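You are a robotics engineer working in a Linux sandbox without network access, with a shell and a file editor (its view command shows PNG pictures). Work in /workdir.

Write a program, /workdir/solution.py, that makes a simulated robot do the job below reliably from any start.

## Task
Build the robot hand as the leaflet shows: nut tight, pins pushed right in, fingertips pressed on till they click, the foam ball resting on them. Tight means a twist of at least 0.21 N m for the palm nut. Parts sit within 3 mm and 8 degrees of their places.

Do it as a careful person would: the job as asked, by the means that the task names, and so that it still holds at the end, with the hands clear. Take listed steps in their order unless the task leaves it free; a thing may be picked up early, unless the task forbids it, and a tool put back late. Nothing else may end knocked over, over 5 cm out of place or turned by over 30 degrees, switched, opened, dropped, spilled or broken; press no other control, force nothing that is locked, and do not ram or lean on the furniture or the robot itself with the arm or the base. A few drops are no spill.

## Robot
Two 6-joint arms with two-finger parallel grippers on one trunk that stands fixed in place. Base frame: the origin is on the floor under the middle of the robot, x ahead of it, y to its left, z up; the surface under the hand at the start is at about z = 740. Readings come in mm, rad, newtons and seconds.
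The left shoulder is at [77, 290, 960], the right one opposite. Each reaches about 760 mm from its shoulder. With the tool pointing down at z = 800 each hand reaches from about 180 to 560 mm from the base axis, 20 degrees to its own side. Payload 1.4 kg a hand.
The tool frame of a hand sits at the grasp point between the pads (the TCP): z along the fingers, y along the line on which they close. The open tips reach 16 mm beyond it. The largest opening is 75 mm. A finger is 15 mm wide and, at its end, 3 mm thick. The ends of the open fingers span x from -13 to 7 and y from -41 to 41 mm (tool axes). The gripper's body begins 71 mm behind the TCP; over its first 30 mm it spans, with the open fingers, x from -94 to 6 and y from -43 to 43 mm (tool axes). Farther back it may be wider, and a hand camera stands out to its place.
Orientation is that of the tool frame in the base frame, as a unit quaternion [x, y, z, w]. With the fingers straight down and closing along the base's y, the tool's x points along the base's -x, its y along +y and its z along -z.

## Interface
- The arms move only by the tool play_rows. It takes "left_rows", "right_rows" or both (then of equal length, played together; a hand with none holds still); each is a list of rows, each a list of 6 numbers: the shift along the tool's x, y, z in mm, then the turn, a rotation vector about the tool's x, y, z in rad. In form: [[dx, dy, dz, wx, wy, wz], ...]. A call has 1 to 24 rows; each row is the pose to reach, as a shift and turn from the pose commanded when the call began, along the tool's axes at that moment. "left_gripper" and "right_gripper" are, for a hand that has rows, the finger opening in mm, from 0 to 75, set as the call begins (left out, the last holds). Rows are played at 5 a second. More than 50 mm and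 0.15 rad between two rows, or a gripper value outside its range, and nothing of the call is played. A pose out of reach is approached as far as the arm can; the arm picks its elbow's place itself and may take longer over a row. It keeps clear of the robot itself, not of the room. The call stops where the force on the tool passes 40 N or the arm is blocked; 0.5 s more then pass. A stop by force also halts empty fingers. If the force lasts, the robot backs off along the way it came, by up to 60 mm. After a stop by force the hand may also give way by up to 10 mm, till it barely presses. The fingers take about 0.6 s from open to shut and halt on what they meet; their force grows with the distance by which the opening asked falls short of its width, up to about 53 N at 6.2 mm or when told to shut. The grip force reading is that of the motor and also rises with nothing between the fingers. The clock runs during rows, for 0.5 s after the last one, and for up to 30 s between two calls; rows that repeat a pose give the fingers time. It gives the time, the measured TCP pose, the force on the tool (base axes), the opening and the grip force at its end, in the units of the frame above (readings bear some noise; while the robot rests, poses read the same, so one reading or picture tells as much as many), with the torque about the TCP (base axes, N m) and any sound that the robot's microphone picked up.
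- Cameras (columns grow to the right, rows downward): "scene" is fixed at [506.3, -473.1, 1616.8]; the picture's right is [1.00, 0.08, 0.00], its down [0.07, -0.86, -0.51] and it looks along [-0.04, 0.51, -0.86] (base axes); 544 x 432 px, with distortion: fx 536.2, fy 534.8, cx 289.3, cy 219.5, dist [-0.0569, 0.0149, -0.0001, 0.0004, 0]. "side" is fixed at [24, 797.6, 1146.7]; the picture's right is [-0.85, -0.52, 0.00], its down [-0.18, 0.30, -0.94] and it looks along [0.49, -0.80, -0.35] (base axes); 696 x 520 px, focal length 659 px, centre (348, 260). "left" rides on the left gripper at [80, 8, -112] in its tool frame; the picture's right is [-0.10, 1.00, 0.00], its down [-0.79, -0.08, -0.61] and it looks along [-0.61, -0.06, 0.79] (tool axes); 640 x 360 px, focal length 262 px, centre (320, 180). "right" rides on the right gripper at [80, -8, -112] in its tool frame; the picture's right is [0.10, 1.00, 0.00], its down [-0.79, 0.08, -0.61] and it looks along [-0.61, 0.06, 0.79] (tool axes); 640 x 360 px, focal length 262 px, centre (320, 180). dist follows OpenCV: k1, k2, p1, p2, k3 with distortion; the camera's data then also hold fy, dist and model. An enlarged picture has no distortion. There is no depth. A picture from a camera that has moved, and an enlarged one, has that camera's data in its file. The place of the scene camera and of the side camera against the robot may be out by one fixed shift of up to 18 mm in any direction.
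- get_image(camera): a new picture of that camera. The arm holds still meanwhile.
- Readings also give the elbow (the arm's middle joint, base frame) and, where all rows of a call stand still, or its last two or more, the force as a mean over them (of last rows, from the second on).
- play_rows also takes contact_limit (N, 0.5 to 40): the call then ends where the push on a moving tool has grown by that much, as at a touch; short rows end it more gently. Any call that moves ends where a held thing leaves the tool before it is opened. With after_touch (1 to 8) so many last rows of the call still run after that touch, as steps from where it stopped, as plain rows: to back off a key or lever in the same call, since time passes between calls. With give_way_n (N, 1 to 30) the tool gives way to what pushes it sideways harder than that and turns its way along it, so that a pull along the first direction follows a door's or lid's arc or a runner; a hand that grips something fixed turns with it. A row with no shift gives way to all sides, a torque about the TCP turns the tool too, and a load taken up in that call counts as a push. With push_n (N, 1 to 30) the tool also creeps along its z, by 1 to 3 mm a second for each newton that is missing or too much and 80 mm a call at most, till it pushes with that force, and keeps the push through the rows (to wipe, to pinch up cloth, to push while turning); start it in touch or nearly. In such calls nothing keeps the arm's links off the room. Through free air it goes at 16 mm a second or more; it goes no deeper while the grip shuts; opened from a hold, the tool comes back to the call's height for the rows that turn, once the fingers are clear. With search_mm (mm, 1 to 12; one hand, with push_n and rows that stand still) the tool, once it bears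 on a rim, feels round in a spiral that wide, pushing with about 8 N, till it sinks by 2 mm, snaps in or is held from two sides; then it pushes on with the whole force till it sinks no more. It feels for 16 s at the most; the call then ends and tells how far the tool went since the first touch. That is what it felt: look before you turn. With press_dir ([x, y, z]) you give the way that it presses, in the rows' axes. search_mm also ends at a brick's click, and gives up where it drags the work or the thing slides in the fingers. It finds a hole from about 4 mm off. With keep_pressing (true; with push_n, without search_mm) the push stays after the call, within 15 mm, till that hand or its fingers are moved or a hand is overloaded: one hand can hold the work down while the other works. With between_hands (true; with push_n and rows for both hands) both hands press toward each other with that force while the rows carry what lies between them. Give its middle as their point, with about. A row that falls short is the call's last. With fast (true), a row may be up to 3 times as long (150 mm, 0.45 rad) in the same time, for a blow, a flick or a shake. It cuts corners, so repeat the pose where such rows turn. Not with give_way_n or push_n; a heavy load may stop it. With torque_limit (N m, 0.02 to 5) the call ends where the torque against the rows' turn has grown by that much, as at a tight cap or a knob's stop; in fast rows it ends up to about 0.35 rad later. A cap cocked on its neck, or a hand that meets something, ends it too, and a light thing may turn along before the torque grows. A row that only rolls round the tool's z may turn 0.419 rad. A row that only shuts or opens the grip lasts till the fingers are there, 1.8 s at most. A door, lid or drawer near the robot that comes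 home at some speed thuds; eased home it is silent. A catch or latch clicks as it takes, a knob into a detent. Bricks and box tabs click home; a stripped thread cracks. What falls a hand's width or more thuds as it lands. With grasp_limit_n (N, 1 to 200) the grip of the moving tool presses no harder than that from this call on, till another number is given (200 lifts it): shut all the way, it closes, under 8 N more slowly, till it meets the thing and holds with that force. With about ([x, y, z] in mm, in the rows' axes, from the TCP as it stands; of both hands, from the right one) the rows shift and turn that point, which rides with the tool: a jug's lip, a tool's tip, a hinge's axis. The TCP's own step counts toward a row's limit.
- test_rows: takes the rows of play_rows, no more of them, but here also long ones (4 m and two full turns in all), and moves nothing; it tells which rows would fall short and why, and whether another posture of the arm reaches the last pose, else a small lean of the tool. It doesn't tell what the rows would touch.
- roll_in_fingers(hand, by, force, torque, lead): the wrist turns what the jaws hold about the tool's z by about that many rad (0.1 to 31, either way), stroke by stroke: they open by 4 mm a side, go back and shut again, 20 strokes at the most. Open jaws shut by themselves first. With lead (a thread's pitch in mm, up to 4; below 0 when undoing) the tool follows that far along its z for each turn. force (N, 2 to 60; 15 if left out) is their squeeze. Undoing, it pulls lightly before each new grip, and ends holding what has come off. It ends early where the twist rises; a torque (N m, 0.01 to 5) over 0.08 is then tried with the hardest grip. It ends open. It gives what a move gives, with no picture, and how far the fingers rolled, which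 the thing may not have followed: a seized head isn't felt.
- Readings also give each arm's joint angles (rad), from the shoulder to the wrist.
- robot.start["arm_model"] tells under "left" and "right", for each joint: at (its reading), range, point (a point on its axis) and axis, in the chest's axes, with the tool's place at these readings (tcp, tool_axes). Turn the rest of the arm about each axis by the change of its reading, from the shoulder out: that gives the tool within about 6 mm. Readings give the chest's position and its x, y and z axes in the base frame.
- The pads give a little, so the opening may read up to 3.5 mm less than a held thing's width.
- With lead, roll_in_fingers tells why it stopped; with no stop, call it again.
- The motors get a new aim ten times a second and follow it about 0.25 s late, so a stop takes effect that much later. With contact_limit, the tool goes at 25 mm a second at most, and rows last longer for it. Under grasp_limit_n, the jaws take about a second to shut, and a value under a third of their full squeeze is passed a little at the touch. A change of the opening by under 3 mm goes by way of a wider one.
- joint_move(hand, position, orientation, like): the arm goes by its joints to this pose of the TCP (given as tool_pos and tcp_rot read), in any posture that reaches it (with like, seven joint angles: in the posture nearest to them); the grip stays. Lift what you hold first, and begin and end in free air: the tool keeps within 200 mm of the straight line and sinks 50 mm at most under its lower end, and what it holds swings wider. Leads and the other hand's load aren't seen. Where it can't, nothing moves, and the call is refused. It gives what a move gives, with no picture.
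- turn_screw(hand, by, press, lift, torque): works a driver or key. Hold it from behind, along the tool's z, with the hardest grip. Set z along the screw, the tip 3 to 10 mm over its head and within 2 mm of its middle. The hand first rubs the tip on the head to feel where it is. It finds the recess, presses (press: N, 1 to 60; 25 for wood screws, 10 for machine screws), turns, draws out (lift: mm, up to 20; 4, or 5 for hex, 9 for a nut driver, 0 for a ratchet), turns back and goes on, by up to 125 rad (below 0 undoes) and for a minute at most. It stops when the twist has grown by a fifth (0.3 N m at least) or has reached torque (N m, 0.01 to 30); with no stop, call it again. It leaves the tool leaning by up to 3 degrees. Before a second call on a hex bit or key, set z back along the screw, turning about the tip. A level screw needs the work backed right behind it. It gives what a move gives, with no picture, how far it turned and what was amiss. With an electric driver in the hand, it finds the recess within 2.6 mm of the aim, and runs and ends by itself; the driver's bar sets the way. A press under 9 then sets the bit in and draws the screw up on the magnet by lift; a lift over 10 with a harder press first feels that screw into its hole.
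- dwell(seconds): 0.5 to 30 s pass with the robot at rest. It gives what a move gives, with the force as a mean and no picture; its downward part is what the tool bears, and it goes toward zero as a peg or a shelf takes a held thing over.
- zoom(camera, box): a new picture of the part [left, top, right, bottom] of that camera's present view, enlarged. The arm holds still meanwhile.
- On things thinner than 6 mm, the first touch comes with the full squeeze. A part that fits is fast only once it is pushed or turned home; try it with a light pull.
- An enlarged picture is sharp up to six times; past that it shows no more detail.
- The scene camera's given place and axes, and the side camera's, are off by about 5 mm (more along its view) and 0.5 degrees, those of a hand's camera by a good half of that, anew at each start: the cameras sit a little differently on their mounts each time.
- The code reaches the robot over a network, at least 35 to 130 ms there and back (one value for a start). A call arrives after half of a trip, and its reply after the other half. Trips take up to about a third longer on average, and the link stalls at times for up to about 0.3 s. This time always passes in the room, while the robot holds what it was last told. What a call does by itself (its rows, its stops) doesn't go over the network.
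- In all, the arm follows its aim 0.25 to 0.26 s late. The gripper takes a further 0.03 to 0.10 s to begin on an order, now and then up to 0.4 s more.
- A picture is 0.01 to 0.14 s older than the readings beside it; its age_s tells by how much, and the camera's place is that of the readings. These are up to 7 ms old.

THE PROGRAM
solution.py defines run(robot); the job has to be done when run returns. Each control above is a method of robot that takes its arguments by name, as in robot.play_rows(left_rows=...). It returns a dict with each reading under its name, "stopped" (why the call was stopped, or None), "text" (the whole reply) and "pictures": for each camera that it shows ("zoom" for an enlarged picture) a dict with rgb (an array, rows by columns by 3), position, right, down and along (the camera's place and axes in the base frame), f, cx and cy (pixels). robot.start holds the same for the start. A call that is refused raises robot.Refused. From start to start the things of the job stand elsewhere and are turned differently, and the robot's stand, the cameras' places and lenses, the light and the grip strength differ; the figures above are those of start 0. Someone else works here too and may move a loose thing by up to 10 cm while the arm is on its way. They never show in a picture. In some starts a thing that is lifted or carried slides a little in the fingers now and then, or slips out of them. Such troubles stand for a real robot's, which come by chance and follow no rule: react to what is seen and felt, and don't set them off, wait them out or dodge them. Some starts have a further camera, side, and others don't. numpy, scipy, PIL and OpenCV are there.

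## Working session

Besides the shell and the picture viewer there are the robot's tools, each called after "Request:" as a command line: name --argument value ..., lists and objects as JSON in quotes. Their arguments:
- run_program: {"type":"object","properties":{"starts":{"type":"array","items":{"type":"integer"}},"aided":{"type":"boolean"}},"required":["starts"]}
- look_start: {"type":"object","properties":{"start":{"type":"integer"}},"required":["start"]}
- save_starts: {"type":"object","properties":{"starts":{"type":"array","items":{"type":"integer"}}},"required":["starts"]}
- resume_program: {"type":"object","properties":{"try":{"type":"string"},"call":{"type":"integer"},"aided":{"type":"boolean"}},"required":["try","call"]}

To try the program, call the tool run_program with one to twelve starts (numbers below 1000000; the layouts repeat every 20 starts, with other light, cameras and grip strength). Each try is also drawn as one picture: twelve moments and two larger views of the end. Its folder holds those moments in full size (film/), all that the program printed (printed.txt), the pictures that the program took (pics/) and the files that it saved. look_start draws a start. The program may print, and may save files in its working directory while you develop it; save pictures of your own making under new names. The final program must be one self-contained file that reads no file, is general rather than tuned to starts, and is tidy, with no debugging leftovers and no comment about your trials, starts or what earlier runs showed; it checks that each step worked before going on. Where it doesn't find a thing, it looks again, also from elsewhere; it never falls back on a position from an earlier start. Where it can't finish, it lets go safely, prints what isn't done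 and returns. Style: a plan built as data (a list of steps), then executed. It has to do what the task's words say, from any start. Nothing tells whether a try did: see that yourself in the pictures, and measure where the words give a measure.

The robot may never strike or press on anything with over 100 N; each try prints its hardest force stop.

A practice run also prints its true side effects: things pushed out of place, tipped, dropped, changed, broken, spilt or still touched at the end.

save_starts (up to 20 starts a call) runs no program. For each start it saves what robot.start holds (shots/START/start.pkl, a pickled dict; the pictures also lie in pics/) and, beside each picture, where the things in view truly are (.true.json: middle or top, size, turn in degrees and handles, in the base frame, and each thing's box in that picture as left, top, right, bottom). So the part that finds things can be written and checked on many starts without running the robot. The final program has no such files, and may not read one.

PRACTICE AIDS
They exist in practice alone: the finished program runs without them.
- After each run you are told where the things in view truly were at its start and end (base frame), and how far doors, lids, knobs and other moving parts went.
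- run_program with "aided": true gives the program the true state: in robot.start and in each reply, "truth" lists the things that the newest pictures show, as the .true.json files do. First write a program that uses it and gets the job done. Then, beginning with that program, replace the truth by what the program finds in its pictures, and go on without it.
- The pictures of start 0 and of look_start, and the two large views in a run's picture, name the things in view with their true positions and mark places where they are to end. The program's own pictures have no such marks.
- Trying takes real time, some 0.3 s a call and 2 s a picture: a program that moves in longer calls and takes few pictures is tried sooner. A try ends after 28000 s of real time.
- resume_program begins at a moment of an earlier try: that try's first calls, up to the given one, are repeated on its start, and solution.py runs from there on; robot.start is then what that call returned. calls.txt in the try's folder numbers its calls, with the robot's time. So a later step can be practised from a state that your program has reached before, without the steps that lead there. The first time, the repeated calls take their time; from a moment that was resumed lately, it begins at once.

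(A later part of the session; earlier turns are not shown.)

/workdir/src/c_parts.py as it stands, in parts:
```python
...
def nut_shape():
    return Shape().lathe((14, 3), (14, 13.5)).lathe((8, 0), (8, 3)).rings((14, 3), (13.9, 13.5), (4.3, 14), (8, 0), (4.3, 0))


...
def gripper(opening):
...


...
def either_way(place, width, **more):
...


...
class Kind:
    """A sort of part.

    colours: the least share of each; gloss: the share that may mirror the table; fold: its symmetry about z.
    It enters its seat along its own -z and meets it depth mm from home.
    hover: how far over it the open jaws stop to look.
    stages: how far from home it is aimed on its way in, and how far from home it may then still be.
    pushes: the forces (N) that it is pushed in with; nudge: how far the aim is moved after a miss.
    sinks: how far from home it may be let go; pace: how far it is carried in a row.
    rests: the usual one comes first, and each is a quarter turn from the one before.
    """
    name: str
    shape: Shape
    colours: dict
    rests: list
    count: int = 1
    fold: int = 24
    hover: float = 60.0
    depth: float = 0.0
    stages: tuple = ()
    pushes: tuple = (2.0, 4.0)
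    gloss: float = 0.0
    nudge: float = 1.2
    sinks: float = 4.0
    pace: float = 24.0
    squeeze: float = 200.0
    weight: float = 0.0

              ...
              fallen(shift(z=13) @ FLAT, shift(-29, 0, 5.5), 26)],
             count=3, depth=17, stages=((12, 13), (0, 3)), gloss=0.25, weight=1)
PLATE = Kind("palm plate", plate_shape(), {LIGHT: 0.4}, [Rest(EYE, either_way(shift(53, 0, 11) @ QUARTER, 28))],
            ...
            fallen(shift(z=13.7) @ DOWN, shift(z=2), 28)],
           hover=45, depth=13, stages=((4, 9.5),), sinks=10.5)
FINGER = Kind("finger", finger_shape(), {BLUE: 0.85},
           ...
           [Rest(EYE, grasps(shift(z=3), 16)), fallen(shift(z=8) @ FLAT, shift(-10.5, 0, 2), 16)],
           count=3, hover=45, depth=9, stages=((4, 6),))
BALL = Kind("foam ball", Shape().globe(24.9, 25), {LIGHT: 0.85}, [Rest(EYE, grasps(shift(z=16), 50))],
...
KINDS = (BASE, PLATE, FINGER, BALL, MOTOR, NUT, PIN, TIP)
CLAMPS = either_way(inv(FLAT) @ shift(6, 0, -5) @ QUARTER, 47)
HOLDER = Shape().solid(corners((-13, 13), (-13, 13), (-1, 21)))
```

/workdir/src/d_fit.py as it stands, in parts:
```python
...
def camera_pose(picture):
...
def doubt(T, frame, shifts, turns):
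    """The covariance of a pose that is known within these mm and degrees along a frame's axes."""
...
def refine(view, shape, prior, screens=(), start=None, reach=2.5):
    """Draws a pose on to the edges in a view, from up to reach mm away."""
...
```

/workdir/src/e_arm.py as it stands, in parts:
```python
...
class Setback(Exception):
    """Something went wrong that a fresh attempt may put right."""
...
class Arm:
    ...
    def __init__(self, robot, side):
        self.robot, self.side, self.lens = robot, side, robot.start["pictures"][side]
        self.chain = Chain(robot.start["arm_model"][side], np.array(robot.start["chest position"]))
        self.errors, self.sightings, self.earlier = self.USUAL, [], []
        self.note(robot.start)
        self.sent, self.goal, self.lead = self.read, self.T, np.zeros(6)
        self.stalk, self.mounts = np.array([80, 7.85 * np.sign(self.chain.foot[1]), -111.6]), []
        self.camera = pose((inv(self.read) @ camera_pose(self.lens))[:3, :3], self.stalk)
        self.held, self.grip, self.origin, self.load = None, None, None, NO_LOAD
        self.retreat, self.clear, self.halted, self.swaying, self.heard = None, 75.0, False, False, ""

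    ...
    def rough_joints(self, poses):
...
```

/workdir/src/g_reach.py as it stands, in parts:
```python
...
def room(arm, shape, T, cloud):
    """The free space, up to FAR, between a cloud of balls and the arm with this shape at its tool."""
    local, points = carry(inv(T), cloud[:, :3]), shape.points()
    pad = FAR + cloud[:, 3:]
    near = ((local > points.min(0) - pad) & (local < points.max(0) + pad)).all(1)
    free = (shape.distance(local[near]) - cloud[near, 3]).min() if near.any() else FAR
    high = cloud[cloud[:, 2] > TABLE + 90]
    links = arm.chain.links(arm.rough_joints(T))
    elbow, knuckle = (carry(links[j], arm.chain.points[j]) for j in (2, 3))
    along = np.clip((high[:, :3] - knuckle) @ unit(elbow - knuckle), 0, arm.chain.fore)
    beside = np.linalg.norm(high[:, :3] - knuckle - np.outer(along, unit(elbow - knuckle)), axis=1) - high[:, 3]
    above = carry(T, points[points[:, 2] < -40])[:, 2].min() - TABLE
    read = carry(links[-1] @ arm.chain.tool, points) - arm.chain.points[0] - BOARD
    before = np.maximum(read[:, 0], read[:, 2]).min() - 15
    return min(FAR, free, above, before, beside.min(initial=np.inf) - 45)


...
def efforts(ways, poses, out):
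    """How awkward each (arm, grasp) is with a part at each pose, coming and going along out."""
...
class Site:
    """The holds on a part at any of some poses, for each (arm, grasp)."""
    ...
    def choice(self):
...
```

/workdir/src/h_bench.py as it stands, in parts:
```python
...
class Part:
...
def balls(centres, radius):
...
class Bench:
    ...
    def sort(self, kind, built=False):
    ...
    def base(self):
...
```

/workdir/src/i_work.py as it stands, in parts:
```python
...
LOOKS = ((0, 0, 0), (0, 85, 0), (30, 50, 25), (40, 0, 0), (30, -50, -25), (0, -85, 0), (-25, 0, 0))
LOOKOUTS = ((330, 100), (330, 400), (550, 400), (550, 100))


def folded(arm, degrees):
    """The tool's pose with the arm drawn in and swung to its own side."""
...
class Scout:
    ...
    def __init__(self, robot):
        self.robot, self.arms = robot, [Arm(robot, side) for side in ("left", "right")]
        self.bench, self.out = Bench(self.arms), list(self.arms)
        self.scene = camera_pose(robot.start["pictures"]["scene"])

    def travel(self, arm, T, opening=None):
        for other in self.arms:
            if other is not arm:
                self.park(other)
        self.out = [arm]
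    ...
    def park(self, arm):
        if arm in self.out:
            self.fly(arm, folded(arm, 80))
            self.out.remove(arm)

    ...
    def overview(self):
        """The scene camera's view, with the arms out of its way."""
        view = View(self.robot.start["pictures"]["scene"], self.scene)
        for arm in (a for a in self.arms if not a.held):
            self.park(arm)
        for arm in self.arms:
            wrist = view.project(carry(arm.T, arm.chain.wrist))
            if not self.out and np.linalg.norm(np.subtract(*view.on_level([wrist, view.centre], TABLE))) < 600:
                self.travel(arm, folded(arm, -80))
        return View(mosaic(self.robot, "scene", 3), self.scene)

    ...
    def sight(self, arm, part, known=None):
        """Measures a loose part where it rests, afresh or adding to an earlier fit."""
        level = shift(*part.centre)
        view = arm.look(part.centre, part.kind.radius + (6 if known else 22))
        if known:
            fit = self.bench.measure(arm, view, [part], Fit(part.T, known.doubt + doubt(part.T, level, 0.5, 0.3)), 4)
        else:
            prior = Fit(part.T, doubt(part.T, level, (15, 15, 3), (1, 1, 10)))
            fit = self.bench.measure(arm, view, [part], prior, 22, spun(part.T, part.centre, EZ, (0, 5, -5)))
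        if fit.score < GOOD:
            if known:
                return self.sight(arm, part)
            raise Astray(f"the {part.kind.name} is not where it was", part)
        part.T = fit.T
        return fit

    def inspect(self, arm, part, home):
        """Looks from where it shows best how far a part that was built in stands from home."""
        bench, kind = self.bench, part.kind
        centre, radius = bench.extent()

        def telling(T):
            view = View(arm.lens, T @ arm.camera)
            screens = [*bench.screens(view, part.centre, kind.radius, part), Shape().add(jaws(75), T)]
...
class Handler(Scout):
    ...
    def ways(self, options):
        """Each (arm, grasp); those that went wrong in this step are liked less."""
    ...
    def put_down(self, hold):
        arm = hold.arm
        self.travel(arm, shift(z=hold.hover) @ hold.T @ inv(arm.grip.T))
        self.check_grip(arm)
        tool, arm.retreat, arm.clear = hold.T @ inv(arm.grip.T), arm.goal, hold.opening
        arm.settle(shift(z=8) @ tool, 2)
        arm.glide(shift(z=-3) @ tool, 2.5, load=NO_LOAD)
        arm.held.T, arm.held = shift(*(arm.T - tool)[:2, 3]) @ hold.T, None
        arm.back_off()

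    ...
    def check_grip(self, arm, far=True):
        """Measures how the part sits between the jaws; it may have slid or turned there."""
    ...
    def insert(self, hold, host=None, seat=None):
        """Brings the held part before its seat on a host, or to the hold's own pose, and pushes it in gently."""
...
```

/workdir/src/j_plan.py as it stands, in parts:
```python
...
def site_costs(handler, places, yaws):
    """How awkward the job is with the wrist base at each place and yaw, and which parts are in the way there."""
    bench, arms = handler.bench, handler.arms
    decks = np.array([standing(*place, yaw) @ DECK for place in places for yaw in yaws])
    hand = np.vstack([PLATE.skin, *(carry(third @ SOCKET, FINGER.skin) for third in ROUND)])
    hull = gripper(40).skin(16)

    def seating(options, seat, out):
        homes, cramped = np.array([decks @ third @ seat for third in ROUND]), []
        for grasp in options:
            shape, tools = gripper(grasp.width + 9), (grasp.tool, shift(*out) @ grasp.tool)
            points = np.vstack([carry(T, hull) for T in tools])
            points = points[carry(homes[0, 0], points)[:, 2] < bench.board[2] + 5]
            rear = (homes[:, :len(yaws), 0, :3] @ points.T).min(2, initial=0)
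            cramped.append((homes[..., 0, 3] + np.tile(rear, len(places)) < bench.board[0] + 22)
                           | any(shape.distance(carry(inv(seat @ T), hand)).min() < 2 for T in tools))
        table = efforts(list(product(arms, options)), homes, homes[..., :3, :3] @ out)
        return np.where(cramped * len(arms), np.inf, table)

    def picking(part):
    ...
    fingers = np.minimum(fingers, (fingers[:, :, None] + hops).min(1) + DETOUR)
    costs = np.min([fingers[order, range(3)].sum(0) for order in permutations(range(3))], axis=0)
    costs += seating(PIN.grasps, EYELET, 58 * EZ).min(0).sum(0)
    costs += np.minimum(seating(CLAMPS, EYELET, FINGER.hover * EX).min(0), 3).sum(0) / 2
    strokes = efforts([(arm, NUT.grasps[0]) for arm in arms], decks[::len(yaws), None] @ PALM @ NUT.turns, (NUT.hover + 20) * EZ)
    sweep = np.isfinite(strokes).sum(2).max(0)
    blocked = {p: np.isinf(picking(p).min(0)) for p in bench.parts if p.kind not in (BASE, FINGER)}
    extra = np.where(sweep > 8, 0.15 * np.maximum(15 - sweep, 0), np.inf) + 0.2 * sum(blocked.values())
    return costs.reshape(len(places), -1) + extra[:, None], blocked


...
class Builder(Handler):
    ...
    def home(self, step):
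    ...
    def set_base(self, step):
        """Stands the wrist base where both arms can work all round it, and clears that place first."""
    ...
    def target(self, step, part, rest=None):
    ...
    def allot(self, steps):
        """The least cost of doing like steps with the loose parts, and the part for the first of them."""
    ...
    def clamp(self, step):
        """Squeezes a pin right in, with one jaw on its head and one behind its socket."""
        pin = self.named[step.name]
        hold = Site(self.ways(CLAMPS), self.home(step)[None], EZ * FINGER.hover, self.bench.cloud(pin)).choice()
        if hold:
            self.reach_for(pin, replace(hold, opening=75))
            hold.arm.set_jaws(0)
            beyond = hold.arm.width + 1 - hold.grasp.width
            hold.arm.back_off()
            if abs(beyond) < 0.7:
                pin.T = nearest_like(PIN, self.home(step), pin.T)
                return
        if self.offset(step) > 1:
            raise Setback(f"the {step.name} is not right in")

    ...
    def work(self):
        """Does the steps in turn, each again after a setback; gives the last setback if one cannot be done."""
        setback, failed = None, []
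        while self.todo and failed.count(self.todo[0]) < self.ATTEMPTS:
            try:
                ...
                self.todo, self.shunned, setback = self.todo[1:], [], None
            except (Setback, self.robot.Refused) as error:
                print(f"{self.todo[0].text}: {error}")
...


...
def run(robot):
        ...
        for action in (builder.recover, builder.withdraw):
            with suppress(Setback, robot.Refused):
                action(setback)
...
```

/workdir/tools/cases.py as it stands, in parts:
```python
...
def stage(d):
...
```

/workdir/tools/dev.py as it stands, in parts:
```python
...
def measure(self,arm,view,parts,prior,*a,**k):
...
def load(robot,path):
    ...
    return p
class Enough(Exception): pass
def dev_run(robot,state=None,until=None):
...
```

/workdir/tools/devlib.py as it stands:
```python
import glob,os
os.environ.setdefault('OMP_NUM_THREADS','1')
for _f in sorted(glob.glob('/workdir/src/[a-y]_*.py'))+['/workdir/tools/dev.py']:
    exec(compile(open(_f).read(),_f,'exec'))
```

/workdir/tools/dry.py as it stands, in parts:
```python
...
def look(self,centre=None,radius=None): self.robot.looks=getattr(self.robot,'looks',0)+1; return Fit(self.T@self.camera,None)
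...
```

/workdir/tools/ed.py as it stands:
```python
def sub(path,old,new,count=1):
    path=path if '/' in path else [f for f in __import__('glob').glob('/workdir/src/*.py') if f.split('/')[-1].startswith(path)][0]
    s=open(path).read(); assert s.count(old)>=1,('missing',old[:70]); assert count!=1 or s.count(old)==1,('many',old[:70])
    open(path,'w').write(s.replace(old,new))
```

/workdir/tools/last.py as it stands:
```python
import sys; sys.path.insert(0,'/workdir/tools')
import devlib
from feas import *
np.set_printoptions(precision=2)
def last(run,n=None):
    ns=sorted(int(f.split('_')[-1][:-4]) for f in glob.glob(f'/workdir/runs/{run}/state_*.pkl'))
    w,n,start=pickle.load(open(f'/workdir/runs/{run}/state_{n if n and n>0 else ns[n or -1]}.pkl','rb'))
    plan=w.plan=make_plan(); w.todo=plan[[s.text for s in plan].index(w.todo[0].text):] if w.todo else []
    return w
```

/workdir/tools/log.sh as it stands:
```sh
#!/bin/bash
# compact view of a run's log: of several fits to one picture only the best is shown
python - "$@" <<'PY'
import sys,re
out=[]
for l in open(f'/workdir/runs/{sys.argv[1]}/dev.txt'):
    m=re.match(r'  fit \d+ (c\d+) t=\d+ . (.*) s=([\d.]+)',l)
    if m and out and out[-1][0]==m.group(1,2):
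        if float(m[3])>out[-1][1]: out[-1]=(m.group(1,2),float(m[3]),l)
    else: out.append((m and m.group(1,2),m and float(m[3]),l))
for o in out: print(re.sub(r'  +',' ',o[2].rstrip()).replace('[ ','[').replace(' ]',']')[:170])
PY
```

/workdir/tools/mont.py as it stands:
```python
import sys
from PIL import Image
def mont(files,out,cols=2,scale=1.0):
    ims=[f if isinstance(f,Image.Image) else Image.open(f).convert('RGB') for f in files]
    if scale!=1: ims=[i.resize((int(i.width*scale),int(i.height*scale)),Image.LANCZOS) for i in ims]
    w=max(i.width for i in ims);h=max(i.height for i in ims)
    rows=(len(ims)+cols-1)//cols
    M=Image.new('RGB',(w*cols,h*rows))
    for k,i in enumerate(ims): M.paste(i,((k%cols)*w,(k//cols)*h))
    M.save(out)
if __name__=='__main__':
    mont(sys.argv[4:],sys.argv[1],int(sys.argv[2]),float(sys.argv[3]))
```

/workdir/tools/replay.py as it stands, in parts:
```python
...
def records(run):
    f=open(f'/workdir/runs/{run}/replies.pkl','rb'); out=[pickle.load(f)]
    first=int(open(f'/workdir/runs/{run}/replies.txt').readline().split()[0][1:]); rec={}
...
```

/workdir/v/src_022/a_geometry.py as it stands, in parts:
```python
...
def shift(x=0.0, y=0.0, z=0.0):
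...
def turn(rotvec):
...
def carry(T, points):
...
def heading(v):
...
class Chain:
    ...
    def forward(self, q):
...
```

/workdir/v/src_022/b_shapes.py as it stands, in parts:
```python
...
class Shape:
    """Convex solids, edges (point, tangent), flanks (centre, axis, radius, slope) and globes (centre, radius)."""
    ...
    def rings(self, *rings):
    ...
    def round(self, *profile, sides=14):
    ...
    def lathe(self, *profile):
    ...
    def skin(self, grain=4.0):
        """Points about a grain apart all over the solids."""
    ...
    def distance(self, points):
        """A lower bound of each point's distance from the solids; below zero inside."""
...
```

```bash
cd /workdir && ls runs/025_start29 | head -50; tail -c 2500 runs/025_start29/printed.txt; ls start0 start0/pics; ls v | head -80
```

```text
calls.txt
dev.txt
film
film.png
fit
pics
printed.txt
replies.pkl
replies.txt
solution.py
state_135.pkl
state_174.pkl
state_211.pkl
state_24.pkl
state_244.pkl
state_279.pkl
state_311.pkl
state_349.pkl
state_441.pkl
state_516.pkl
state_554.pkl
state_590.pkl
state_62.pkl
state_651.pkl
state_654.pkl
state_720.pkl
state_723.pkl
state_787.pkl
state_790.pkl
state_822.pkl
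state_853.pkl
state_888.pkl
state_925.pkl
state_927.pkl
state_98.pkl
built
start0:
pics

start0/pics:
000_left.json
000_left.png
000_right.json
000_right.png
000_scene.json
000_scene.png
000_side.json
000_side.png
a.png
b.png
bench_0.pkl
bench_1.pkl
bench_10.pkl
bench_11.pkl
bench_12.pkl
bench_13.pkl
bench_14.pkl
bench_15.pkl
bench_16.pkl
bench_17.pkl
bench_18.pkl
bench_19.pkl
bench_2.pkl
bench_3.pkl
bench_4.pkl
bench_5.pkl
bench_6.pkl
bench_7.pkl
bench_8.pkl
bench_9.pkl
c.png
cases_022.pkl
d1.txt
d2.txt
dry_0.txt
dry_1.txt
dry_10.txt
dry_11.txt
dry_12.txt
dry_13.txt
dry_14.txt
dry_15.txt
dry_16.txt
dry_17.txt
dry_18.txt
dry_19.txt
dry_2.txt
dry_3.txt
dry_4.txt
dry_5.txt
dry_6.txt
dry_7.txt
dry_8.txt
dry_9.txt
end_0.pkl
end_1.pkl
end_10.pkl
end_11.pkl
end_12.pkl
end_13.pkl
end_14.pkl
end_15.pkl
end_16.pkl
end_17.pkl
end_18.pkl
end_19.pkl
end_2.pkl
end_3.pkl
end_4.pkl
end_5.pkl
end_6.pkl
end_7.pkl
end_8.pkl
end_9.pkl
m.jpg
m.png
rp
scene_24.pkl
scene_29.pkl
scene_32.pkl
scene_33.pkl
scene_34.pkl
scene_35.pkl
scene_36.pkl
scene_37.pkl
scene_38.pkl
scene_39.pkl
src_022
```

```bash
cd /workdir && cat > /tmp/c2.py <<'E'
import pickle,glob,re
for f in sorted(glob.glob('runs/0[12]*/replies.pkl')):
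    out=[]
    with open(f,'rb') as h:
        try:
            pickle.load(h); n=0
            while True:
                name,k,r=pickle.load(h); n+=1
                for s in('left','right'):
                    if k.get(s+'_gripper')==0 and 40<r.get(s+'_grip_width',0)<56 and k.get('grasp_limit_n',200)>100: out.append((n,r[s+'_grip_width'],r.get('heard')))
        except Exception as e: pass
    if out: print(f.split('/')[1],out)
E
python /tmp/c2.py; bash tools/log.sh 025_start45 | awk '/put the palm plate/,/xxx/' | head -30
```

```text
022_start24 [(541, 46.2, None), (626, 46.2, None), (673, 46.2, None)]
022_start33 [(668, 46.2, None), (740, 46.2, None), (825, 45.9, None)]
022_start34 [(636, 46.2, None), (690, 46.2, None), (740, 45.9, None)]
022_start38 [(549, 46.0, None), (616, 46.0, None), (662, 46.0, None)]
=== saved after put the palm plate on the wrist base t=426 cpu=48 305
 fit 174 c308 t=433 l palm nut s=0.73 n=155 d=[0.3 0.6 -0.3] r=[0.3 -1. 8.8] z=-0.8 tilt=[-0.7 -0.7]
 fit 175 c310 t=435 l palm nut s=0.76 n=154 d=[-0.3 1.3 -0.2] r=[-0.8 1. -0.3] z=-1.0 tilt=[0.2 0.]
 call 317 play_rows stopped in row 3 (left hand): the held thing left the tool; the commanded pose is now the measured one {}
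!!! setback the left arm stopped in row 3 (left hand): the held thing left the tool; the commanded pose is now the measured one play < follow < glide < back_off < pick < 
 fit 176 c326 t=455 l palm nut s=0.68 n=155 d=[0.3 1. -2.3] r=[-0.4 4.1 3.9] z=-3.4 tilt=[3.3 -0.1]
 fit 177 c328 t=456 l palm nut s=0.68 n=154 d=[-0.3 -0.1 -0.5] r=[-0.3 0.2 -0.7] z=-3.9 tilt=[3.5 0.2]
 pick palm nut l lean 1 open 48 cost 0.00 w=26.7 at [420.2 481.6]
 fit 178 c339 t=472 l palm nut* s=0.74 n=131 d=[0.3 -0.4 -0.2] r=[-0.8 -0.8 -0.] z=121.6 tilt=[-1. 1.4]
 fit 180 c340 t=472 l wrist base+4 s=0.72 n=1145 d=[-1.1 0.5 0.2] r=[-0.1 -0.1 -0.4] z=0.2 tilt=[-0.1 0.1]
 fit 181 c344 t=475 l palm nut* s=0.72 n=132 d=[0. -0. -0.1] r=[0. -0.1 0.] z=105.8 tilt=[-0.2 0.1]
 fit 183 c345 t=475 l palm plate+4 s=0.71 n=550 d=[0.6 0. -0.3] r=[-0. 0.1 0.1] z=71.9 tilt=[-0.2 0.2]
 press c349 aim 4 True at -0.8 side=[1.1 0.6 0.] push 2.0 F=[-1.0, 0.9, -0.9]
 fit 184 c351 t=482 l palm nut* s=0.63 n=121 d=[0.1 -0. -0.] r=[-0.1 -0.2 0.] z=77.0 tilt=[-0.3 0.3]
 insert l lean 0 open 48 cost 0.31 load=[0. -0. -4.] F=[1.7, -2.1, 2.2]
 fit 186 c357 t=490 l wrist base+4 s=0.69 n=1319 d=[1.4 -0.6 -0.5] r=[-0.3 -0.1 0.4] z=-0.5 tilt=[-0.1 0.3]
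 fit 187 c357 t=490 l palm nut s=0.68 n=123 d=[0.2 0. -2.7] r=[-2.1 -1.2 0.] z=76.7 tilt=[-1.4 2.5]
 inspect palm nut -2.69
=== saved after put the palm nut on the palm plate t=490 cpu=56 357
!!! setback no hand gets at the nut tighten < work
!!! setback no hand gets at the nut tighten < work
!!! setback no hand gets at the nut tighten < work
!!! setback no hand gets at the nut tighten < work
!!! setback no hand gets at the nut tighten < work
!!! setback no hand gets at the nut tighten < work
!!! setback no hand gets at the nut tighten < work
```

```bash
cd /workdir && python tools/mont.py v/m.png 2 0.7 runs/025_start45/fit/175.jpg runs/025_start45/fit/177.jpg runs/025_start45/fit/184.jpg runs/025_start45/fit/187.jpg; cat src/f_find.py
```

```text
# ---------------------------------------------------------------- finding parts anywhere in a picture

CELL = 3.0
GRID = np.moveaxis(np.mgrid[140:950:CELL, -600:750:CELL], 0, -1)


def shadow(view, shape, T=EYE, swell=0.0):
    """The pixels that a shape covers, with a rim of swell mm."""
    mask = np.zeros(view.rgb.shape[:2], np.uint8)
    for _, points in shape.solids:
        hull = cv2.convexHull(np.int32(np.clip(view.project(carry(T, points)), -2e4, 2e4).round()))
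        cv2.fillConvexPoly(mask, hull, 1)
        if swell:
            cv2.polylines(mask, [hull], True, 1, int(np.clip(2 * swell * view.scale(carry(T, points[0])), 1, 99)))
    return mask > 0


def from_above(view, mask, z):
    """A mask of pixels as it falls on the cells of a level plane."""
    pixels = view.project(np.dstack([GRID, np.full(GRID.shape[:2], z)]))
    return sample(np.float32(mask), pixels) * view.holds(pixels)


def spots(view, kind, z, count=12):
    """The places on a level where patches of a part's colours and size stand out from the table."""
    inner = from_above(view, np.isin(view.colours, list(kind.colours)), z)
    outer = from_above(view, np.isin(view.colours, (GREEN, WOOD, KNOWN)), z)
    size = min(kind.radius, 1.3 * np.sqrt(len(kind.skin))) / CELL
    strength = cv2.GaussianBlur(inner, (0, 0), 0.45 * size) * cv2.GaussianBlur(outer, (0, 0), 1.3 * size) ** 2
    for _ in range(count):
        cell = np.unravel_index(strength.argmax(), strength.shape)
        if strength[cell] < 0.02:
            return
        yield np.r_[GRID[cell], z]
        strength[np.linalg.norm(GRID - GRID[cell], axis=2) < size * CELL] = 0


def likeness(view, kind, T):
    """How well the colours in and round a part's outline agree with this pose."""
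    body, seen = shadow(view, kind.shape, T), view.colours != KNOWN
    for cover in holders(kind, T):
        seen &= ~shadow(view, cover)
    inside, rim = view.colours[body & seen], view.colours[shadow(view, kind.shape, T, 6) & ~body & seen]
    if len(inside) <= 0.3 * body.sum() or not len(rim) or not view.holds(view.project(carry(T, kind.middle))):
        return 0.0
    coloured = min(1, *(np.mean(inside == colour) / least for colour, least in kind.colours.items() if least))
    filled = min(1, np.mean(inside != GREEN) / (1 - kind.gloss))
    return coloured * filled ** 2 * np.sqrt(1 - np.isin(rim, list(kind.colours)).mean())


def holders(kind, T):
    """The rack's holder, for a finger that stands in one."""
    return [Shape().add(HOLDER, T)] if kind is FINGER and T[2, 2] > 0.9 and T[2, 3] < TABLE + 20 else []


def find(view, kind, rests, screens=(), height=2.0):
    """The best match in all of a picture for a part that rests in one of these ways."""
    best = Fit(EYE, None)
    for rest in rests:
        for place in spots(view, kind, TABLE + carry(rest.T, kind.middle)[2]):
            near = view.crop(place, 1.5 * kind.radius + 8)
            grain = max(0.5 + kind.radius / 60, 0.8 / view.scale(place))
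            poses = slide(near, kind.shape, kind.resting(rest, place, 8 * DEG), screens, 5 + 0.5 * kind.radius, grain, True)
            ranks = [likeness(near, kind, T) * 0.985 ** k for k, T in enumerate(poses)]
            for T in (poses[k] for k in np.argsort(ranks)[:-4:-1] if ranks[k] > max(0.25, best.score)):
                prior = Fit(T, doubt(T, shift(*place), (10, 10, height), (height / 3, height / 3, 10)))
                fit = refine(near, kind.shape, prior, [*screens, *holders(kind, T)], reach=3 * grain)
                fit.score *= likeness(near, kind, fit.T)
                best = max(best, fit, key=lambda f: f.score)
    return best
```

View /workdir/v/m.png

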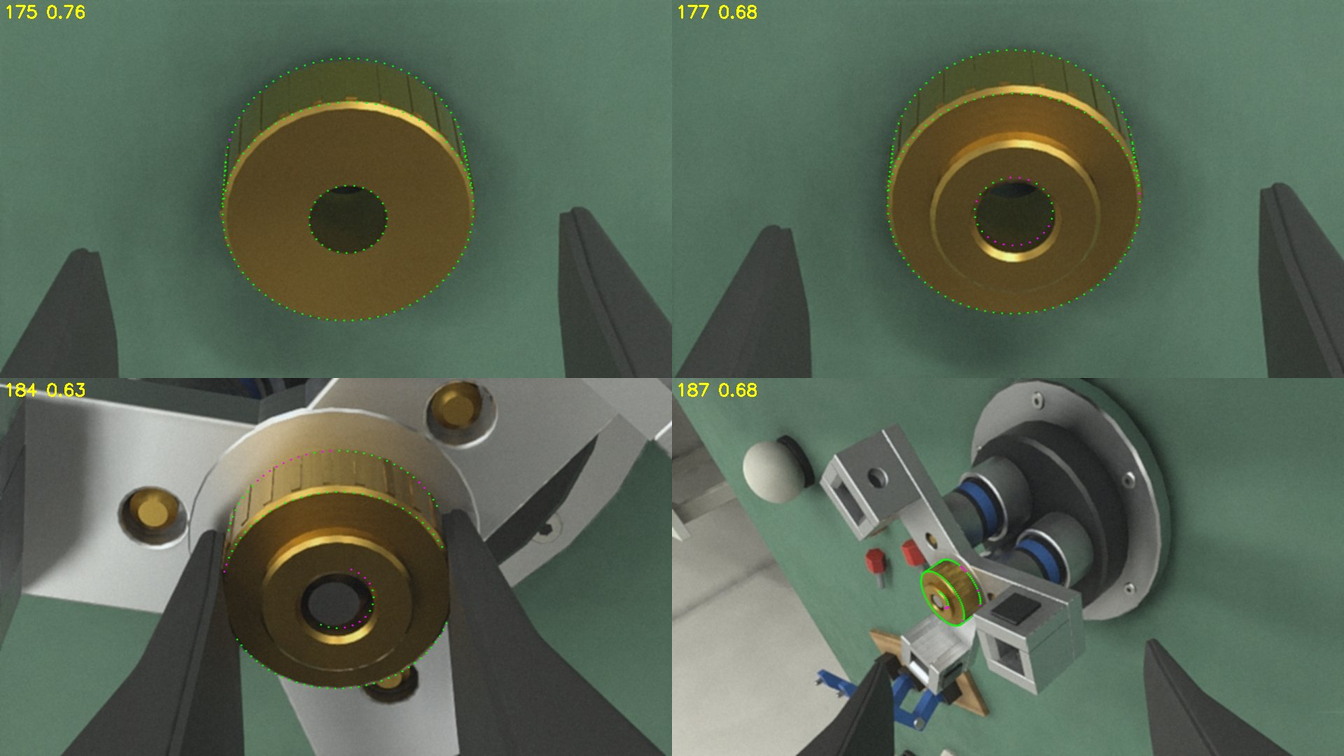

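```bash
cd /workdir && cat tools/dry.py tools/feas.py tools/dryall.sh tools/rep.py; sed -n 1,232p src/d_fit.py | grep -n "def \|class \|merit" 
```

```text
"""kinematic dry run of the plan: perfect arm, perfect sight"""
import sys; sys.path.insert(0,'/workdir/tools')
import devlib
from feas import *
class Fake:
    class Refused(Exception): pass
    def __init__(s,k): s.start=Rb(k).start; s.r=dict(s.start); s.n=0; s.rows=0; s.turned=0; s.looks=0; s.cmd={}
    def play_rows(s,**k):
        s.n+=1; r=s.r=dict(s.r); r['stopped']=None; r['text']=r['heard']='click'
        side='left' if 'left_rows' in k else 'right'; s.rows+=len(k[side+'_rows'])
        T=s.cmd[side]=s.cmd.get(side,pose(Rotation.from_quat(r[side+'_tcp_rot']).as_matrix(),r[side+'_tool_pos']))@from_row(np.array(k[side+'_rows'][-1]))
        arm=s.w.arms[side=='right']; q=arm.chain.inverse(T); S=T
        if np.isnan(q).any() or (q<arm.chain.low).any() or (q>arm.chain.high).any(): print('   command out of reach',q.round(2).tolist(),s.w.todo[0].text)
        q0=q
        for _ in range(6): q0=q-arm.strain(q0,arm.load)
        T=arm.chain.forward(q0)
        if gap(S,T)[1]>.2: print('   lag',gap(S,T))
        r[side+'_tcp_rot']=Rotation.from_matrix(T[:3,:3]).as_quat(); r[side+'_tool_pos']=T[:3,3]; r['clock']=s.rows*.2+s.n*.6
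        g=k.get(side+'_gripper')
        if g is not None: r[side+'_grip_width']=g if g else s.w.way[1].width-1
        if 'torque_limit' in k: s.turned+=.14*len(k[side+'_rows'])
        r[side+'_torque']=[0,0,0.6 if s.turned>10 else 0.05]
        return r
def look(self,centre=None,radius=None): self.robot.looks=getattr(self.robot,'looks',0)+1; return Fit(self.T@self.camera,None)
Arm.look=look
Bench.measure=lambda self,arm,view,parts,prior,*a,**k:Fit(prior.T,prior.doubt,.9,100)
Scout.calibrate=lambda s,a:None
def dry(k,verbose=False,bench=None):
    r=Fake(k); w=r.w=Builder(r,make_plan()); w.todo=w.todo[1:]
    w.bench=bench or pickle.load(open(f'/workdir/v/bench_{k}.pkl','rb'))
    devlib.LOGF[0]=sys.stdout if verbose else open(f'/workdir/v/dry_{k}.txt','w')
    w.ATTEMPTS=1
    t0=time.time(); sb=w.work()
    print(k,'left',len(w.todo),'calls',r.n,'looks',r.looks,'t',round(r.r['clock']),'cpu',round(time.time()-t0),flush=True)
    w.robot=None
    for a in w.arms: a.robot=None
    pickle.dump(w,open(f'/workdir/v/end_{k}.pkl','wb'))
    if sb: import traceback; print('   ',' < '.join(f.name for f in traceback.extract_tb(sb.__traceback__)[::-1]))
if __name__=='__main__':
    for k in sys.argv[1:]: dry(int(k),len(sys.argv)==2)
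import sys; sys.path.insert(0,'/workdir/tools')
from devlib import *
class Rb:
    def __init__(s,k): s.start=pickle.load(open(f'/workdir/shots/{k}/start.pkl','rb'))
import json,glob
def truth(k):
    seen={}
    for f in glob.glob(f'/workdir/shots/{k}/pics/*.true.json'):
        d=json.load(open(f)); d=d if isinstance(d,list) else d.get('things',d)
        for t in d:
            c=t.get('centre',t.get('middle')); t['centre']=c; t['yaw']=t.get('yaw',t.get('turn')); seen[t['name'],tuple(c)]=t
    return sorted(seen.values(),key=lambda t:'base' not in t['name'])
def table(arms,kind,poses,out):
    return np.array([[np.where(np.minimum(a.slack(poses@g.tool),a.slack(poses@shift(z=out)@g.tool))>0.05,g.cost,np.inf) for g in kind.grasps] for a in arms]).reshape(-1,*poses.shape[:-2])
cd /workdir; ks=($(ls v/bench_*.pkl | sed 's/[^0-9]//g' | sort -n)); n=${#ks[@]}
(python tools/dry.py ${ks[@]:0:n/2} > v/d1.txt 2>&1 & python tools/dry.py ${ks[@]:n/2} > v/d2.txt 2>&1; wait); cat v/d1.txt v/d2.txt | grep -v '^ *[~^]*$' | cut -c1-150 | uniq -c | tail -${1:-60}
import re,sys
run,side,a,b=sys.argv[1],sys.argv[2],int(sys.argv[3]),int(sys.argv[4])
for x in ('\n'+open(f'/workdir/runs/{run}/replies.txt').read()).split('\n#')[1:]:
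    n=int(x.split()[0])
    if a<=n<=b:
        known=('left','right','chest','stops so','clock')
        print(n,x.split()[1],*[m for key in('clock',side+'_tool_pos',side+'_wrist_force',side+'_torque',side+'_grip_width') for m in re.findall(key+': (.*)',x)],*([l[:90] for l in x.split('\n')[1:] if l and not l.startswith(known)] if 'zoom' not in x[:12] else []))
9:class View:
12:    def __init__(self, picture, T=None):
27:    def colours(self):
37:    def crop(self, centre, radius):
48:    def only(self, mask):
54:    def project(self, points):
58:    def holds(self, pixels, border=2):
61:    def scale(self, point):
65:    def on_level(self, pixels, z):
72:def camera_pose(picture):
77:def mosaic(robot, camera, count):
94:def sample(image, pixels):
98:class Trace:
101:    def __init__(self, view, shape, T, screens=(), most=420):
117:    def seek(self, reach):
132:    def misses(self, T, blur):
140:    def agreement(self, T):
149:    def slopes(self, T):
157:    def equations(self, T, blur):
170:class Fit:
177:    def merit(self):
181:def doubt(T, frame, shifts, turns):
190:def refine(view, shape, prior, screens=(), start=None, reach=2.5):
205:def slide(view, shape, guesses, screens=(), reach=20.0, grain=1.0, level=False):
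```

```bash
cd /workdir && cat tools/cases.py | head -40; sed -n '/^class Fit/,/^def slide/p' src/d_fit.py; sed -n '/def lathe/,/def globe/p' src/b_shapes.py
```

```text
import sys; sys.path.insert(0,'/workdir/tools')
from devlib import *
import devlib,types
from mont import mont
Bench.measure=devlib._measure
def cases(batch='022'): return pickle.load(open(f'/workdir/v/cases_{batch}.pkl','rb'))
def stage(d):
    view=View({**d['picture'],'rgb':cv2.imdecode(d['picture']['rgb'],1)},d['C'])
    arm=types.SimpleNamespace(T=d['tool'],width=d['width'],held=d['held'],look=lambda *a:view,side='x',camera=inv(d['tool'])@d['C'])
    w=Builder.__new__(Builder); w.bench=Bench.__new__(Bench); w.bench.parts=d['all']
    return w,arm,view
def shot(w,arm,view,parts,T,text,size=(360,400)):
    shape=joined(parts); pts=carry(T,shape.points()); c=pts.mean(0)
    im=overlay(view,shape,T,w.bench.screens(view,c,np.linalg.norm(pts-c,axis=1).max(),*parts)+[Shape().add(jaws(arm.width),arm.T)],1.2)
    p=np.clip(view.project(pts),0,view.size); m=(p.min(0)+p.max(0))*.6; x,y=np.int32(np.clip(m-np.array(size)/2,0,np.array(im.shape[1::-1])-size))
    im=np.ascontiguousarray(im[y:y+size[1],x:x+size[0]]); cv2.putText(im,text,(3,16),0,.5,(255,255,0),1); return Image.fromarray(im)
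class Fit:
    T: np.ndarray
    doubt: np.ndarray
    score: float = 0.0
    length: float = 0.0

    @property
    def merit(self):
        return (self.score - 0.25) * np.sqrt(self.length)


def doubt(T, frame, shifts, turns):
    """The covariance of a pose that is known within these mm and degrees along a frame's axes."""
    M = inv(T) @ frame
    R = M[:3, :3]
    spans = np.block([[R, np.cross(M[:3, 3], R.T).T], [np.zeros((3, 3)), R]])
    spans = spans * np.r_[np.ones(3) * shifts, np.ones(3) * turns * DEG]
    return spans @ spans.T


def refine(view, shape, prior, screens=(), start=None, reach=2.5):
    """Draws a pose on to the edges in a view, from up to reach mm away."""
    T, weight = prior.T if start is None else start, np.linalg.inv(prior.doubt)
    for share in (1, 0.45, 0.2):
        trace = Trace(view, shape, T, screens)
        if len(trace.points) < 9:
            return Fit(prior.T, prior.doubt)
        span = max(3.0, share * reach * view.scale(T[:3, 3]))
        trace.seek(1.3 * span)
        for narrowing in (0.7, 0.6, 0.5, 0.4, 0.33):
            system, pull = trace.equations(T, narrowing * span)
            T = T @ from_row(np.linalg.solve(weight + system, pull + weight @ to_row(inv(T) @ prior.T)))
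    return Fit(T, np.linalg.inv(weight + system), *trace.agreement(T))


def slide(view, shape, guesses, screens=(), reach=20.0, grain=1.0, level=False):
    def lathe(self, *profile):
        return self.round(*profile).flank(*profile)

    def globe(self, radius, z):
```

```bash
cd /workdir && cat > tools/one.py <<'E'
"""one saved fit of a run with its picture"""
import sys; sys.path.insert(0,'/workdir/tools')
from cases import *
_R={}
def replies(run):
    if run not in _R:
        out=[]
        with open(f'/workdir/runs/{run}/replies.pkl','rb') as h:
            try:
                while True: out.append(pickle.load(h))
            except EOFError: pass
        _R.clear(); _R[run]=out
    return _R[run]
def one(run,n):
    d=pickle.load(open(f'/workdir/runs/{run}/fit/{n:03d}.pkl','rb'))
    first=int(open(f'/workdir/runs/{run}/replies.txt').readline().split()[0][1:])
    d['picture']=list(replies(run)[d['call']-first+1][2]['pictures'].values())[0]
    return (d,*stage(d))
E
cat > /tmp/n1.py <<'E'
import sys; sys.path.insert(0,'/workdir/tools')
from one import *
def nut(rb,hb,rc): return Shape().lathe((14, hb), (14, 13.5)).lathe((rb, 0.3), (rb, hb)).rings((14, hb), (13.9, 13.5), (4.3, 14), (rb, 0.3), (rc, 0))
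d,w,arm,view=one('025_start45',177)
d2,_,_,v2=one('025_start45',176)
d3,_,_,v3=one('025_start45',175)
res=[]
for rb in (8.6,8.8,9,9.2):
  for hb in (2.6,3,3.4):
    for rc in (4.3,4.7,5.1):
        r=[]
        for dd,v,flip in ((d,view,1),(d2,v2,1),(d3,v3,0)):
            T=dd['fit'].T@(shift(z=16.5)@DOWN if flip else EYE)
            f=refine(v,nut(rb,hb,rc),Fit(T,doubt(T,T,3,2))); r.append(f.score)
        res.append((round(sum(r),3),np.round(r,2).tolist(),rb,hb,rc))
for r in sorted(res)[::-1][:6]: print(r)
s=nut(*sorted(res)[-1][2:])
for n in (174,175,176,177):
    d,w,arm,view=one('025_start45',n)
    for T in (d['fit'].T,d['fit'].T@shift(z=16.5)@DOWN):
        f=refine(view,s,Fit(T,doubt(T,T,3,2))); print(n,round(f.score,2),round(f.length),round(f.merit,2),carry(f.T,[[0,0,0],[0,0,14]])[:,2]-TABLE)
E
python /tmp/n1.py
```

```text
(np.float64(2.187), [0.72, 0.7, 0.77], 9.2, 3.4, 4.3)
(np.float64(2.164), [0.72, 0.68, 0.77], 8.6, 3.4, 4.3)
(np.float64(2.139), [0.72, 0.69, 0.73], 9.2, 3, 4.3)
(np.float64(2.135), [0.69, 0.68, 0.77], 9, 3.4, 4.3)
(np.float64(2.121), [0.7, 0.65, 0.77], 8.6, 3.4, 5.1)
(np.float64(2.118), [0.69, 0.66, 0.77], 8.6, 3.4, 4.7)
174 0.77 154 6.43 [-0.9 13.1]
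174 0.5 197 3.48 [15.5  1.5]
175 0.77 154 6.43 [-1.1 12.9]
175 0.5 194 3.53 [15.5  1.5]
176 0.7 154 5.56 [-3.1 10.9]
176 0.7 198 6.35 [12.1 -1.9]
177 0.68 154 5.39 [-3. 11.]
177 0.72 195 6.52 [11.8 -2.2]
```

```bash
cd /workdir && cat > /tmp/e1.py <<'E'
import sys; sys.path.insert(0,'/workdir/tools')
from last import *
for run in sorted(glob.glob('runs/025_*')):
    run=run.split('/')[1]; w=last(run); out=[]
    for arm in w.arms:
        for y in (-80,80):
            T=shift(280,y,TABLE+95)@DOWN
            E=arm.chain.forward(arm.rough_joints(T))@inv(T); p=np.array([190,y,TABLE+180]); out.append((carry(E,p)-p)[0])
    print(run,np.round(out),w.bench.board.round(),w.bench.base.T[:2,3].round(),round(heading(w.bench.base.T[:3,0])/DEG%120),w.todo[:1] and w.todo[0].text)
E
python /tmp/e1.py; grep -l "would meet\|robot itself\|own body" runs/0*/replies.txt | head -20; grep -ho "stopped in row [0-9]* ([a-z]* hand): [^;]*" runs/0*/replies.txt | sed 's/.*hand): //' | sed 's/[0-9.]\+/N/g' | sort | uniq -c
```

```text
025_start29 [-3. -0.  8.  7.] [140.   0. 904.] [329. 154.] 57 []
025_start32 [-15. -13. -12. -12.] [140.   0. 904.] [331.  70.] 47 put the third pin on the palm plate
025_start35 [-6. -6. -4. -6.] [140.   0. 904.] [350.  32.] 45 push the third pin right in
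025_start37 [ 5.  4. -3. -2.] [140.   0. 904.] [346.  14.] 45 []
025_start41 [-5. -1. -5. -3.] [140.   0. 904.] [327. -10.] 46 put the third pin on the palm plate
025_start42 [-3. -1. -7. -7.] [140.   0. 904.] [350.  52.] 100 put the first pin on the palm plate
025_start43 [14. 15.  1.  1.] [140.   0. 904.] [330.  77.] 80 put the first pin on the palm plate
025_start45 [-2. -2.  9.  8.] [140.   0. 904.] [347.   5.] 85 tighten the palm nut
025_start46 [-15. -15. -16. -18.] [140.  -0. 904.] [373. 113.] 6 put the third pin on the palm plate
025_start47 [-15. -14. -10. -11.] [140.   0. 904.] [352. 219.] 24 take the hands away
runs/022_start33/replies.txt
runs/022_start35/replies.txt
runs/025_start47/replies.txt
      3 the arm was blocked
     10 the held thing left the tool
     17 the torque grew by the amount asked
```

```bash
cd /workdir && cp -r src v/src_025 && cat > /tmp/ed1.py <<'E'
import sys; sys.path.insert(0,'tools')
from ed import sub
sub('c_','''    return Shape().lathe((14, 3), (14, 13.5)).lathe((8, 0), (8, 3)).rings((14, 3), (13.9, 13.5), (4.3, 14), (8, 0), (4.3, 0))''',
'''    shape = Shape().lathe((14, 3.4), (14, 13.5)).lathe((9.15, 0.3), (9.15, 3.4))
    return shape.rings((14, 3.4), (13.9, 13.5), (4.3, 14), (9.15, 0.3), (4.3, 0))''')
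sub('c_','''CLAMPS = either_way(inv(FLAT) @ shift(6, 0, -5) @ QUARTER, 47)''','''CLAMPS, CLAMPED = either_way(inv(FLAT) @ shift(6, 0, -5) @ QUARTER, 55), 46.1''')
sub('j_','''            beyond = hold.arm.width + 1 - hold.grasp.width
''','''            beyond = hold.arm.width - CLAMPED
''')
sub('j_','''        homes, cramped = np.array([decks @ third @ seat for third in ROUND]), []
        for grasp in options:
            shape, tools = gripper(grasp.width + 9), (grasp.tool, shift(*out) @ grasp.tool)
            points = np.vstack([carry(T, hull) for T in tools])
            points = points[carry(homes[0, 0], points)[:, 2] < bench.board[2] + 5]
            rear = (homes[:, :len(yaws), 0, :3] @ points.T).min(2, initial=0)
            cramped.append((homes[..., 0, 3] + np.tile(rear, len(places)) < bench.board[0] + 22)
                           | any(shape.distance(carry(inv(seat @ T), hand)).min() < 2 for T in tools))
        table = efforts(list(product(arms, options)), homes, homes[..., :3, :3] @ out)
        return np.where(cramped * len(arms), np.inf, table)
''','''        homes, ways, cramped = np.array([decks @ third @ seat for third in ROUND]), list(product(arms, options)), []
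        read = {arm: arm.chain.forward(arm.rough_joints(near)) @ inv(near) @ homes for arm in arms}
        for arm, grasp in ways:
            shape, tools = gripper(grasp.width + 9), (grasp.tool, shift(*out) @ grasp.tool)
            points = np.vstack([carry(T, hull) for T in tools])
            points = points[carry(homes[0, 0], points)[:, 2] < bench.board[2] + 15]
            rear = (read[arm][:, :len(yaws), 0, :3] @ points.T).min(2, initial=0)
            clear = read[arm][..., 0, 3] + np.tile(rear, len(places)) - bench.board[0]
            fits = all(shape.distance(carry(inv(seat @ T), hand)).min() > 2 for T in tools)
            cramped.append(np.where(fits & (clear > 20), np.maximum(48 - clear, 0) ** 2 / 500, np.inf))
        return efforts(ways, homes, homes[..., :3, :3] @ out) + cramped
''')
sub('j_','''    hull = gripper(40).skin(16)
''','''    hull, near = gripper(40).skin(16), shift(280, 0, TABLE + 95) @ DOWN
''')
sub('j_','''    return costs.reshape(len(places), -1) + extra[:, None], blocked''','''    costs = costs.reshape(len(places), -1)
    nudged = np.minimum(np.maximum(np.roll(costs, 1, 1), np.roll(costs, -1, 1)), costs + 3)
    return 0.7 * costs + 0.3 * nudged + extra[:, None], blocked''')
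sub('i_','''        part.T = fit.T
        return fit

    def inspect''','''        part.T = fit.T
        if not known and (part.kind is NUT or part.kind in (MOTOR, TIP) and abs(fit.T[2, 2]) < 0.5):
            T = fit.T @ shift(z=2 * part.kind.waist) @ DOWN
            other = self.bench.measure(arm, view, [part], Fit(T, doubt(T, level, 2, 1)))
            if other.score * other.length > fit.score * fit.length:
                part.T = other.T
                raise Setback(f"the {part.kind.name} lies the other way round")
        return fit

    def inspect''')
sub('c_','''    hover: how far over it the open jaws stop to look.
''','''    hover: how far over it the open jaws stop to look; waist: the height about which it looks much the same reversed.
''')
sub('c_','''    hover: float = 60.0
''','''    hover: float = 60.0
    waist: float = 0.0
''')
sub('c_','count=3, depth=17,','count=3, waist=21, depth=17,')
sub('c_','hover=45, depth=13,','hover=45, waist=8.45, depth=13,')
sub('c_','count=3, hover=45, depth=9,','count=3, hover=45, waist=9.5, depth=9,')
sub('i_','''if not known and (part.kind is NUT or part.kind in (MOTOR, TIP) and abs(fit.T[2, 2]) < 0.5):''','''if not known and (part.kind is NUT or part.kind.waist and abs(fit.T[2, 2]) < 0.5):''')
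# parked arm
sub('g_','''    """The free space, up to FAR, between a cloud of balls and the arm with this shape at its tool."""
''','''    """The free space, up to FAR, between a cloud of balls and the arm with this shape at its tool."""
    cloud = np.vstack([cloud, arm.neighbour])
''')
sub('i_','''        self.scene = camera_pose(robot.start["pictures"]["scene"])
''','''        self.scene = camera_pose(robot.start["pictures"]["scene"])
        for arm, other in permutations(self.arms):
            links = other.chain.links(other.joints(folded(other, PARKED)))
            joints = [carry(links[j], other.chain.points[j]) for j in (1, 2, 3)]
            arm.neighbour = balls(np.linspace(joints[:2], joints[1:], 7).reshape(-1, 3), 56)
''')
sub('i_','self.fly(arm, folded(arm, 80))','self.fly(arm, folded(arm, PARKED))')
sub('i_','self.travel(arm, folded(arm, -80))','self.travel(arm, folded(arm, -PARKED))')
sub('i_','''LOOKOUTS = ((330, 100), (330, 400), (550, 400), (550, 100))
''','''LOOKOUTS = ((330, 100), (330, 400), (550, 400), (550, 100))
PARKED = 80
''')
sub('e_','''        self.held, self.grip, self.origin, self.load = None, None, None, NO_LOAD
''','''        self.held, self.grip, self.origin, self.load, self.neighbour = None, None, None, NO_LOAD, np.zeros((0, 4))
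''')
sub('i_','''        self.travel(arm, shift(z=hold.hover) @ hold.T @ inv(arm.grip.T))
        self.check_grip(arm)
''','''        self.travel(arm, shift(z=hold.hover) @ hold.T @ inv(arm.grip.T))
        with suppress(Setback):
            self.check_grip(arm)
''')
sub('j_','''            except (Setback, self.robot.Refused) as error:''','''            except Exception as error:''')
sub('j_','with suppress(Setback, robot.Refused):','with suppress(Exception):')
sub('tools/dev.py','class Enough(Exception)','class Enough(BaseException)')
E
python /tmp/ed1.py; cat >> tools/last.py <<'E'
_last=last
def last(run,n=None):
    w=_last(run,n)
    for arm, other in permutations(w.arms):
        if not hasattr(arm,'neighbour'):
            links = other.chain.links(other.joints(folded(other, PARKED)))
            joints = [carry(links[j], other.chain.points[j]) for j in (1, 2, 3)]
            arm.neighbour = balls(np.linspace(joints[:2], joints[1:], 7).reshape(-1, 3), 56)
    return w
def before(run,text):
    for n in sorted(int(f.split('_')[-1][:-4]) for f in glob.glob(f'/workdir/runs/{run}/state_*.pkl')):
        w=last(run,n)
        if w.todo and text in w.todo[0].text: return w
E
cat > tools/sitecheck.py <<'E'
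"""site choice with real arm errors; how it bears a few mm and degrees of drift"""
import sys; sys.path.insert(0,'/workdir/tools')
from last import *
from copy import deepcopy
devlib.LOGF[0]=open('/dev/null','w')
class Got(Exception): pass
def check(run):
    w=before(run,'stand the wrist'); t0=time.time(); got={}
    w.put_aside=lambda p,*a:w.bench.parts.remove(p)
    w.fetch=lambda p,t:t(p).poses[0]
    w.put_down=lambda T:setattr(w.bench.base,'T',T)
    w.set_base(w.todo[0]); site=w.bench.base.T; t=time.time()-t0
    fingers=w.bench.sort(FINGER); res={}
    for dx,dy,dw in ((0,0,0),(-6,4,6),(-6,-4,-6),(5,-4,6),(5,4,-6)):
        base=w.bench.base; base.T=shift(dx,dy)@site@turn(EZ*dw*DEG); w.bench.parts=[base]+fingers; w.named={BASE.name:base}
        for s in w.plan[5:-1]:
            if s.action is Builder.number_sockets:
                steps=[s for s in w.plan if s.kind is FINGER]
                res.setdefault('fingers',[]).append(min(w.allot(steps[k:]+steps[:k])[0] for k in range(3))); w.bench.parts=w.bench.built
            elif s.action is Builder.clamp:
                h=Site(w.ways(CLAMPS), w.home(s)[None], EZ * FINGER.hover, w.bench.cloud(w.named[s.name])).choice(); res.setdefault('clamp',[]).append(h.cost if h else np.inf)
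            elif s.action in (Builder.mount,Builder.mount_finger):
                p=Part(s.kind,w.home(s),True)
                if s.kind is not FINGER: h=w.target(s,p,s.kind.rests[0]).choice(); res.setdefault(s.kind.name[-5:],[]).append(h.cost if h else np.inf)
                w.bench.parts.append(p); w.named[s.name]=p
    print(run,site[:2,3].round(),round(heading(site[:3,0])/DEG%120),f'{t:.0f}s',' '.join(f'{k}={max(v):.2f}' for k,v in res.items()),flush=True)
for r in sys.argv[1:]: check(r)
E
(python tools/sitecheck.py 025_start{29,32,35,37,41} > v/d1.txt 2>&1 & python tools/sitecheck.py 025_start{42,43,45,46,47} > v/d2.txt 2>&1; wait); cat v/d1.txt v/d2.txt
```

```text
025_start29 [308.  72.] 76 4s motor=0.19 plate=0.16 m nut=0.31 fingers=2.00 pin=inf clamp=1.13 ertip=0.52  ball=0.02
025_start32 [392. 114.] 57 3s motor=0.16 plate=0.16 m nut=0.31 fingers=2.30 pin=0.86 clamp=0.49 ertip=0.51  ball=0.02
025_start35 [350.  30.] 75 4s motor=0.14 plate=0.16 m nut=0.31 fingers=1.47 pin=0.34 clamp=0.72 ertip=0.53  ball=0.04
025_start37 [350.   9.] 45 4s motor=0.22 plate=0.16 m nut=0.31 fingers=1.55 pin=0.51 clamp=0.49 ertip=0.49  ball=0.07
025_start41 [371. -12.] 47 3s motor=0.21 plate=0.16 m nut=0.31 fingers=1.19 pin=0.66 clamp=0.50 ertip=0.53  ball=0.07
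025_start42 [371.  51.] 91 5s motor=0.16 plate=0.16 m nut=0.31 fingers=1.77 pin=0.33 clamp=0.53 ertip=0.52  ball=0.04
025_start43 [350.  51.] 85 5s motor=0.17 plate=0.16 m nut=0.31 fingers=2.12 pin=0.34 clamp=0.53 ertip=0.54  ball=0.07
025_start45 [350.   9.] 85 3s motor=0.16 plate=0.16 m nut=0.31 fingers=1.60 pin=0.38 clamp=0.53 ertip=0.52  ball=0.02
025_start46 [392.  93.] 114 4s motor=0.14 plate=0.16 m nut=0.31 fingers=2.70 pin=0.35 clamp=0.50 ertip=0.51  ball=0.02
025_start47 [455. 345.] 94 5s motor=0.22 plate=0.16 m nut=0.31 fingers=1.58 pin=inf clamp=0.48 ertip=0.51  ball=0.02
```

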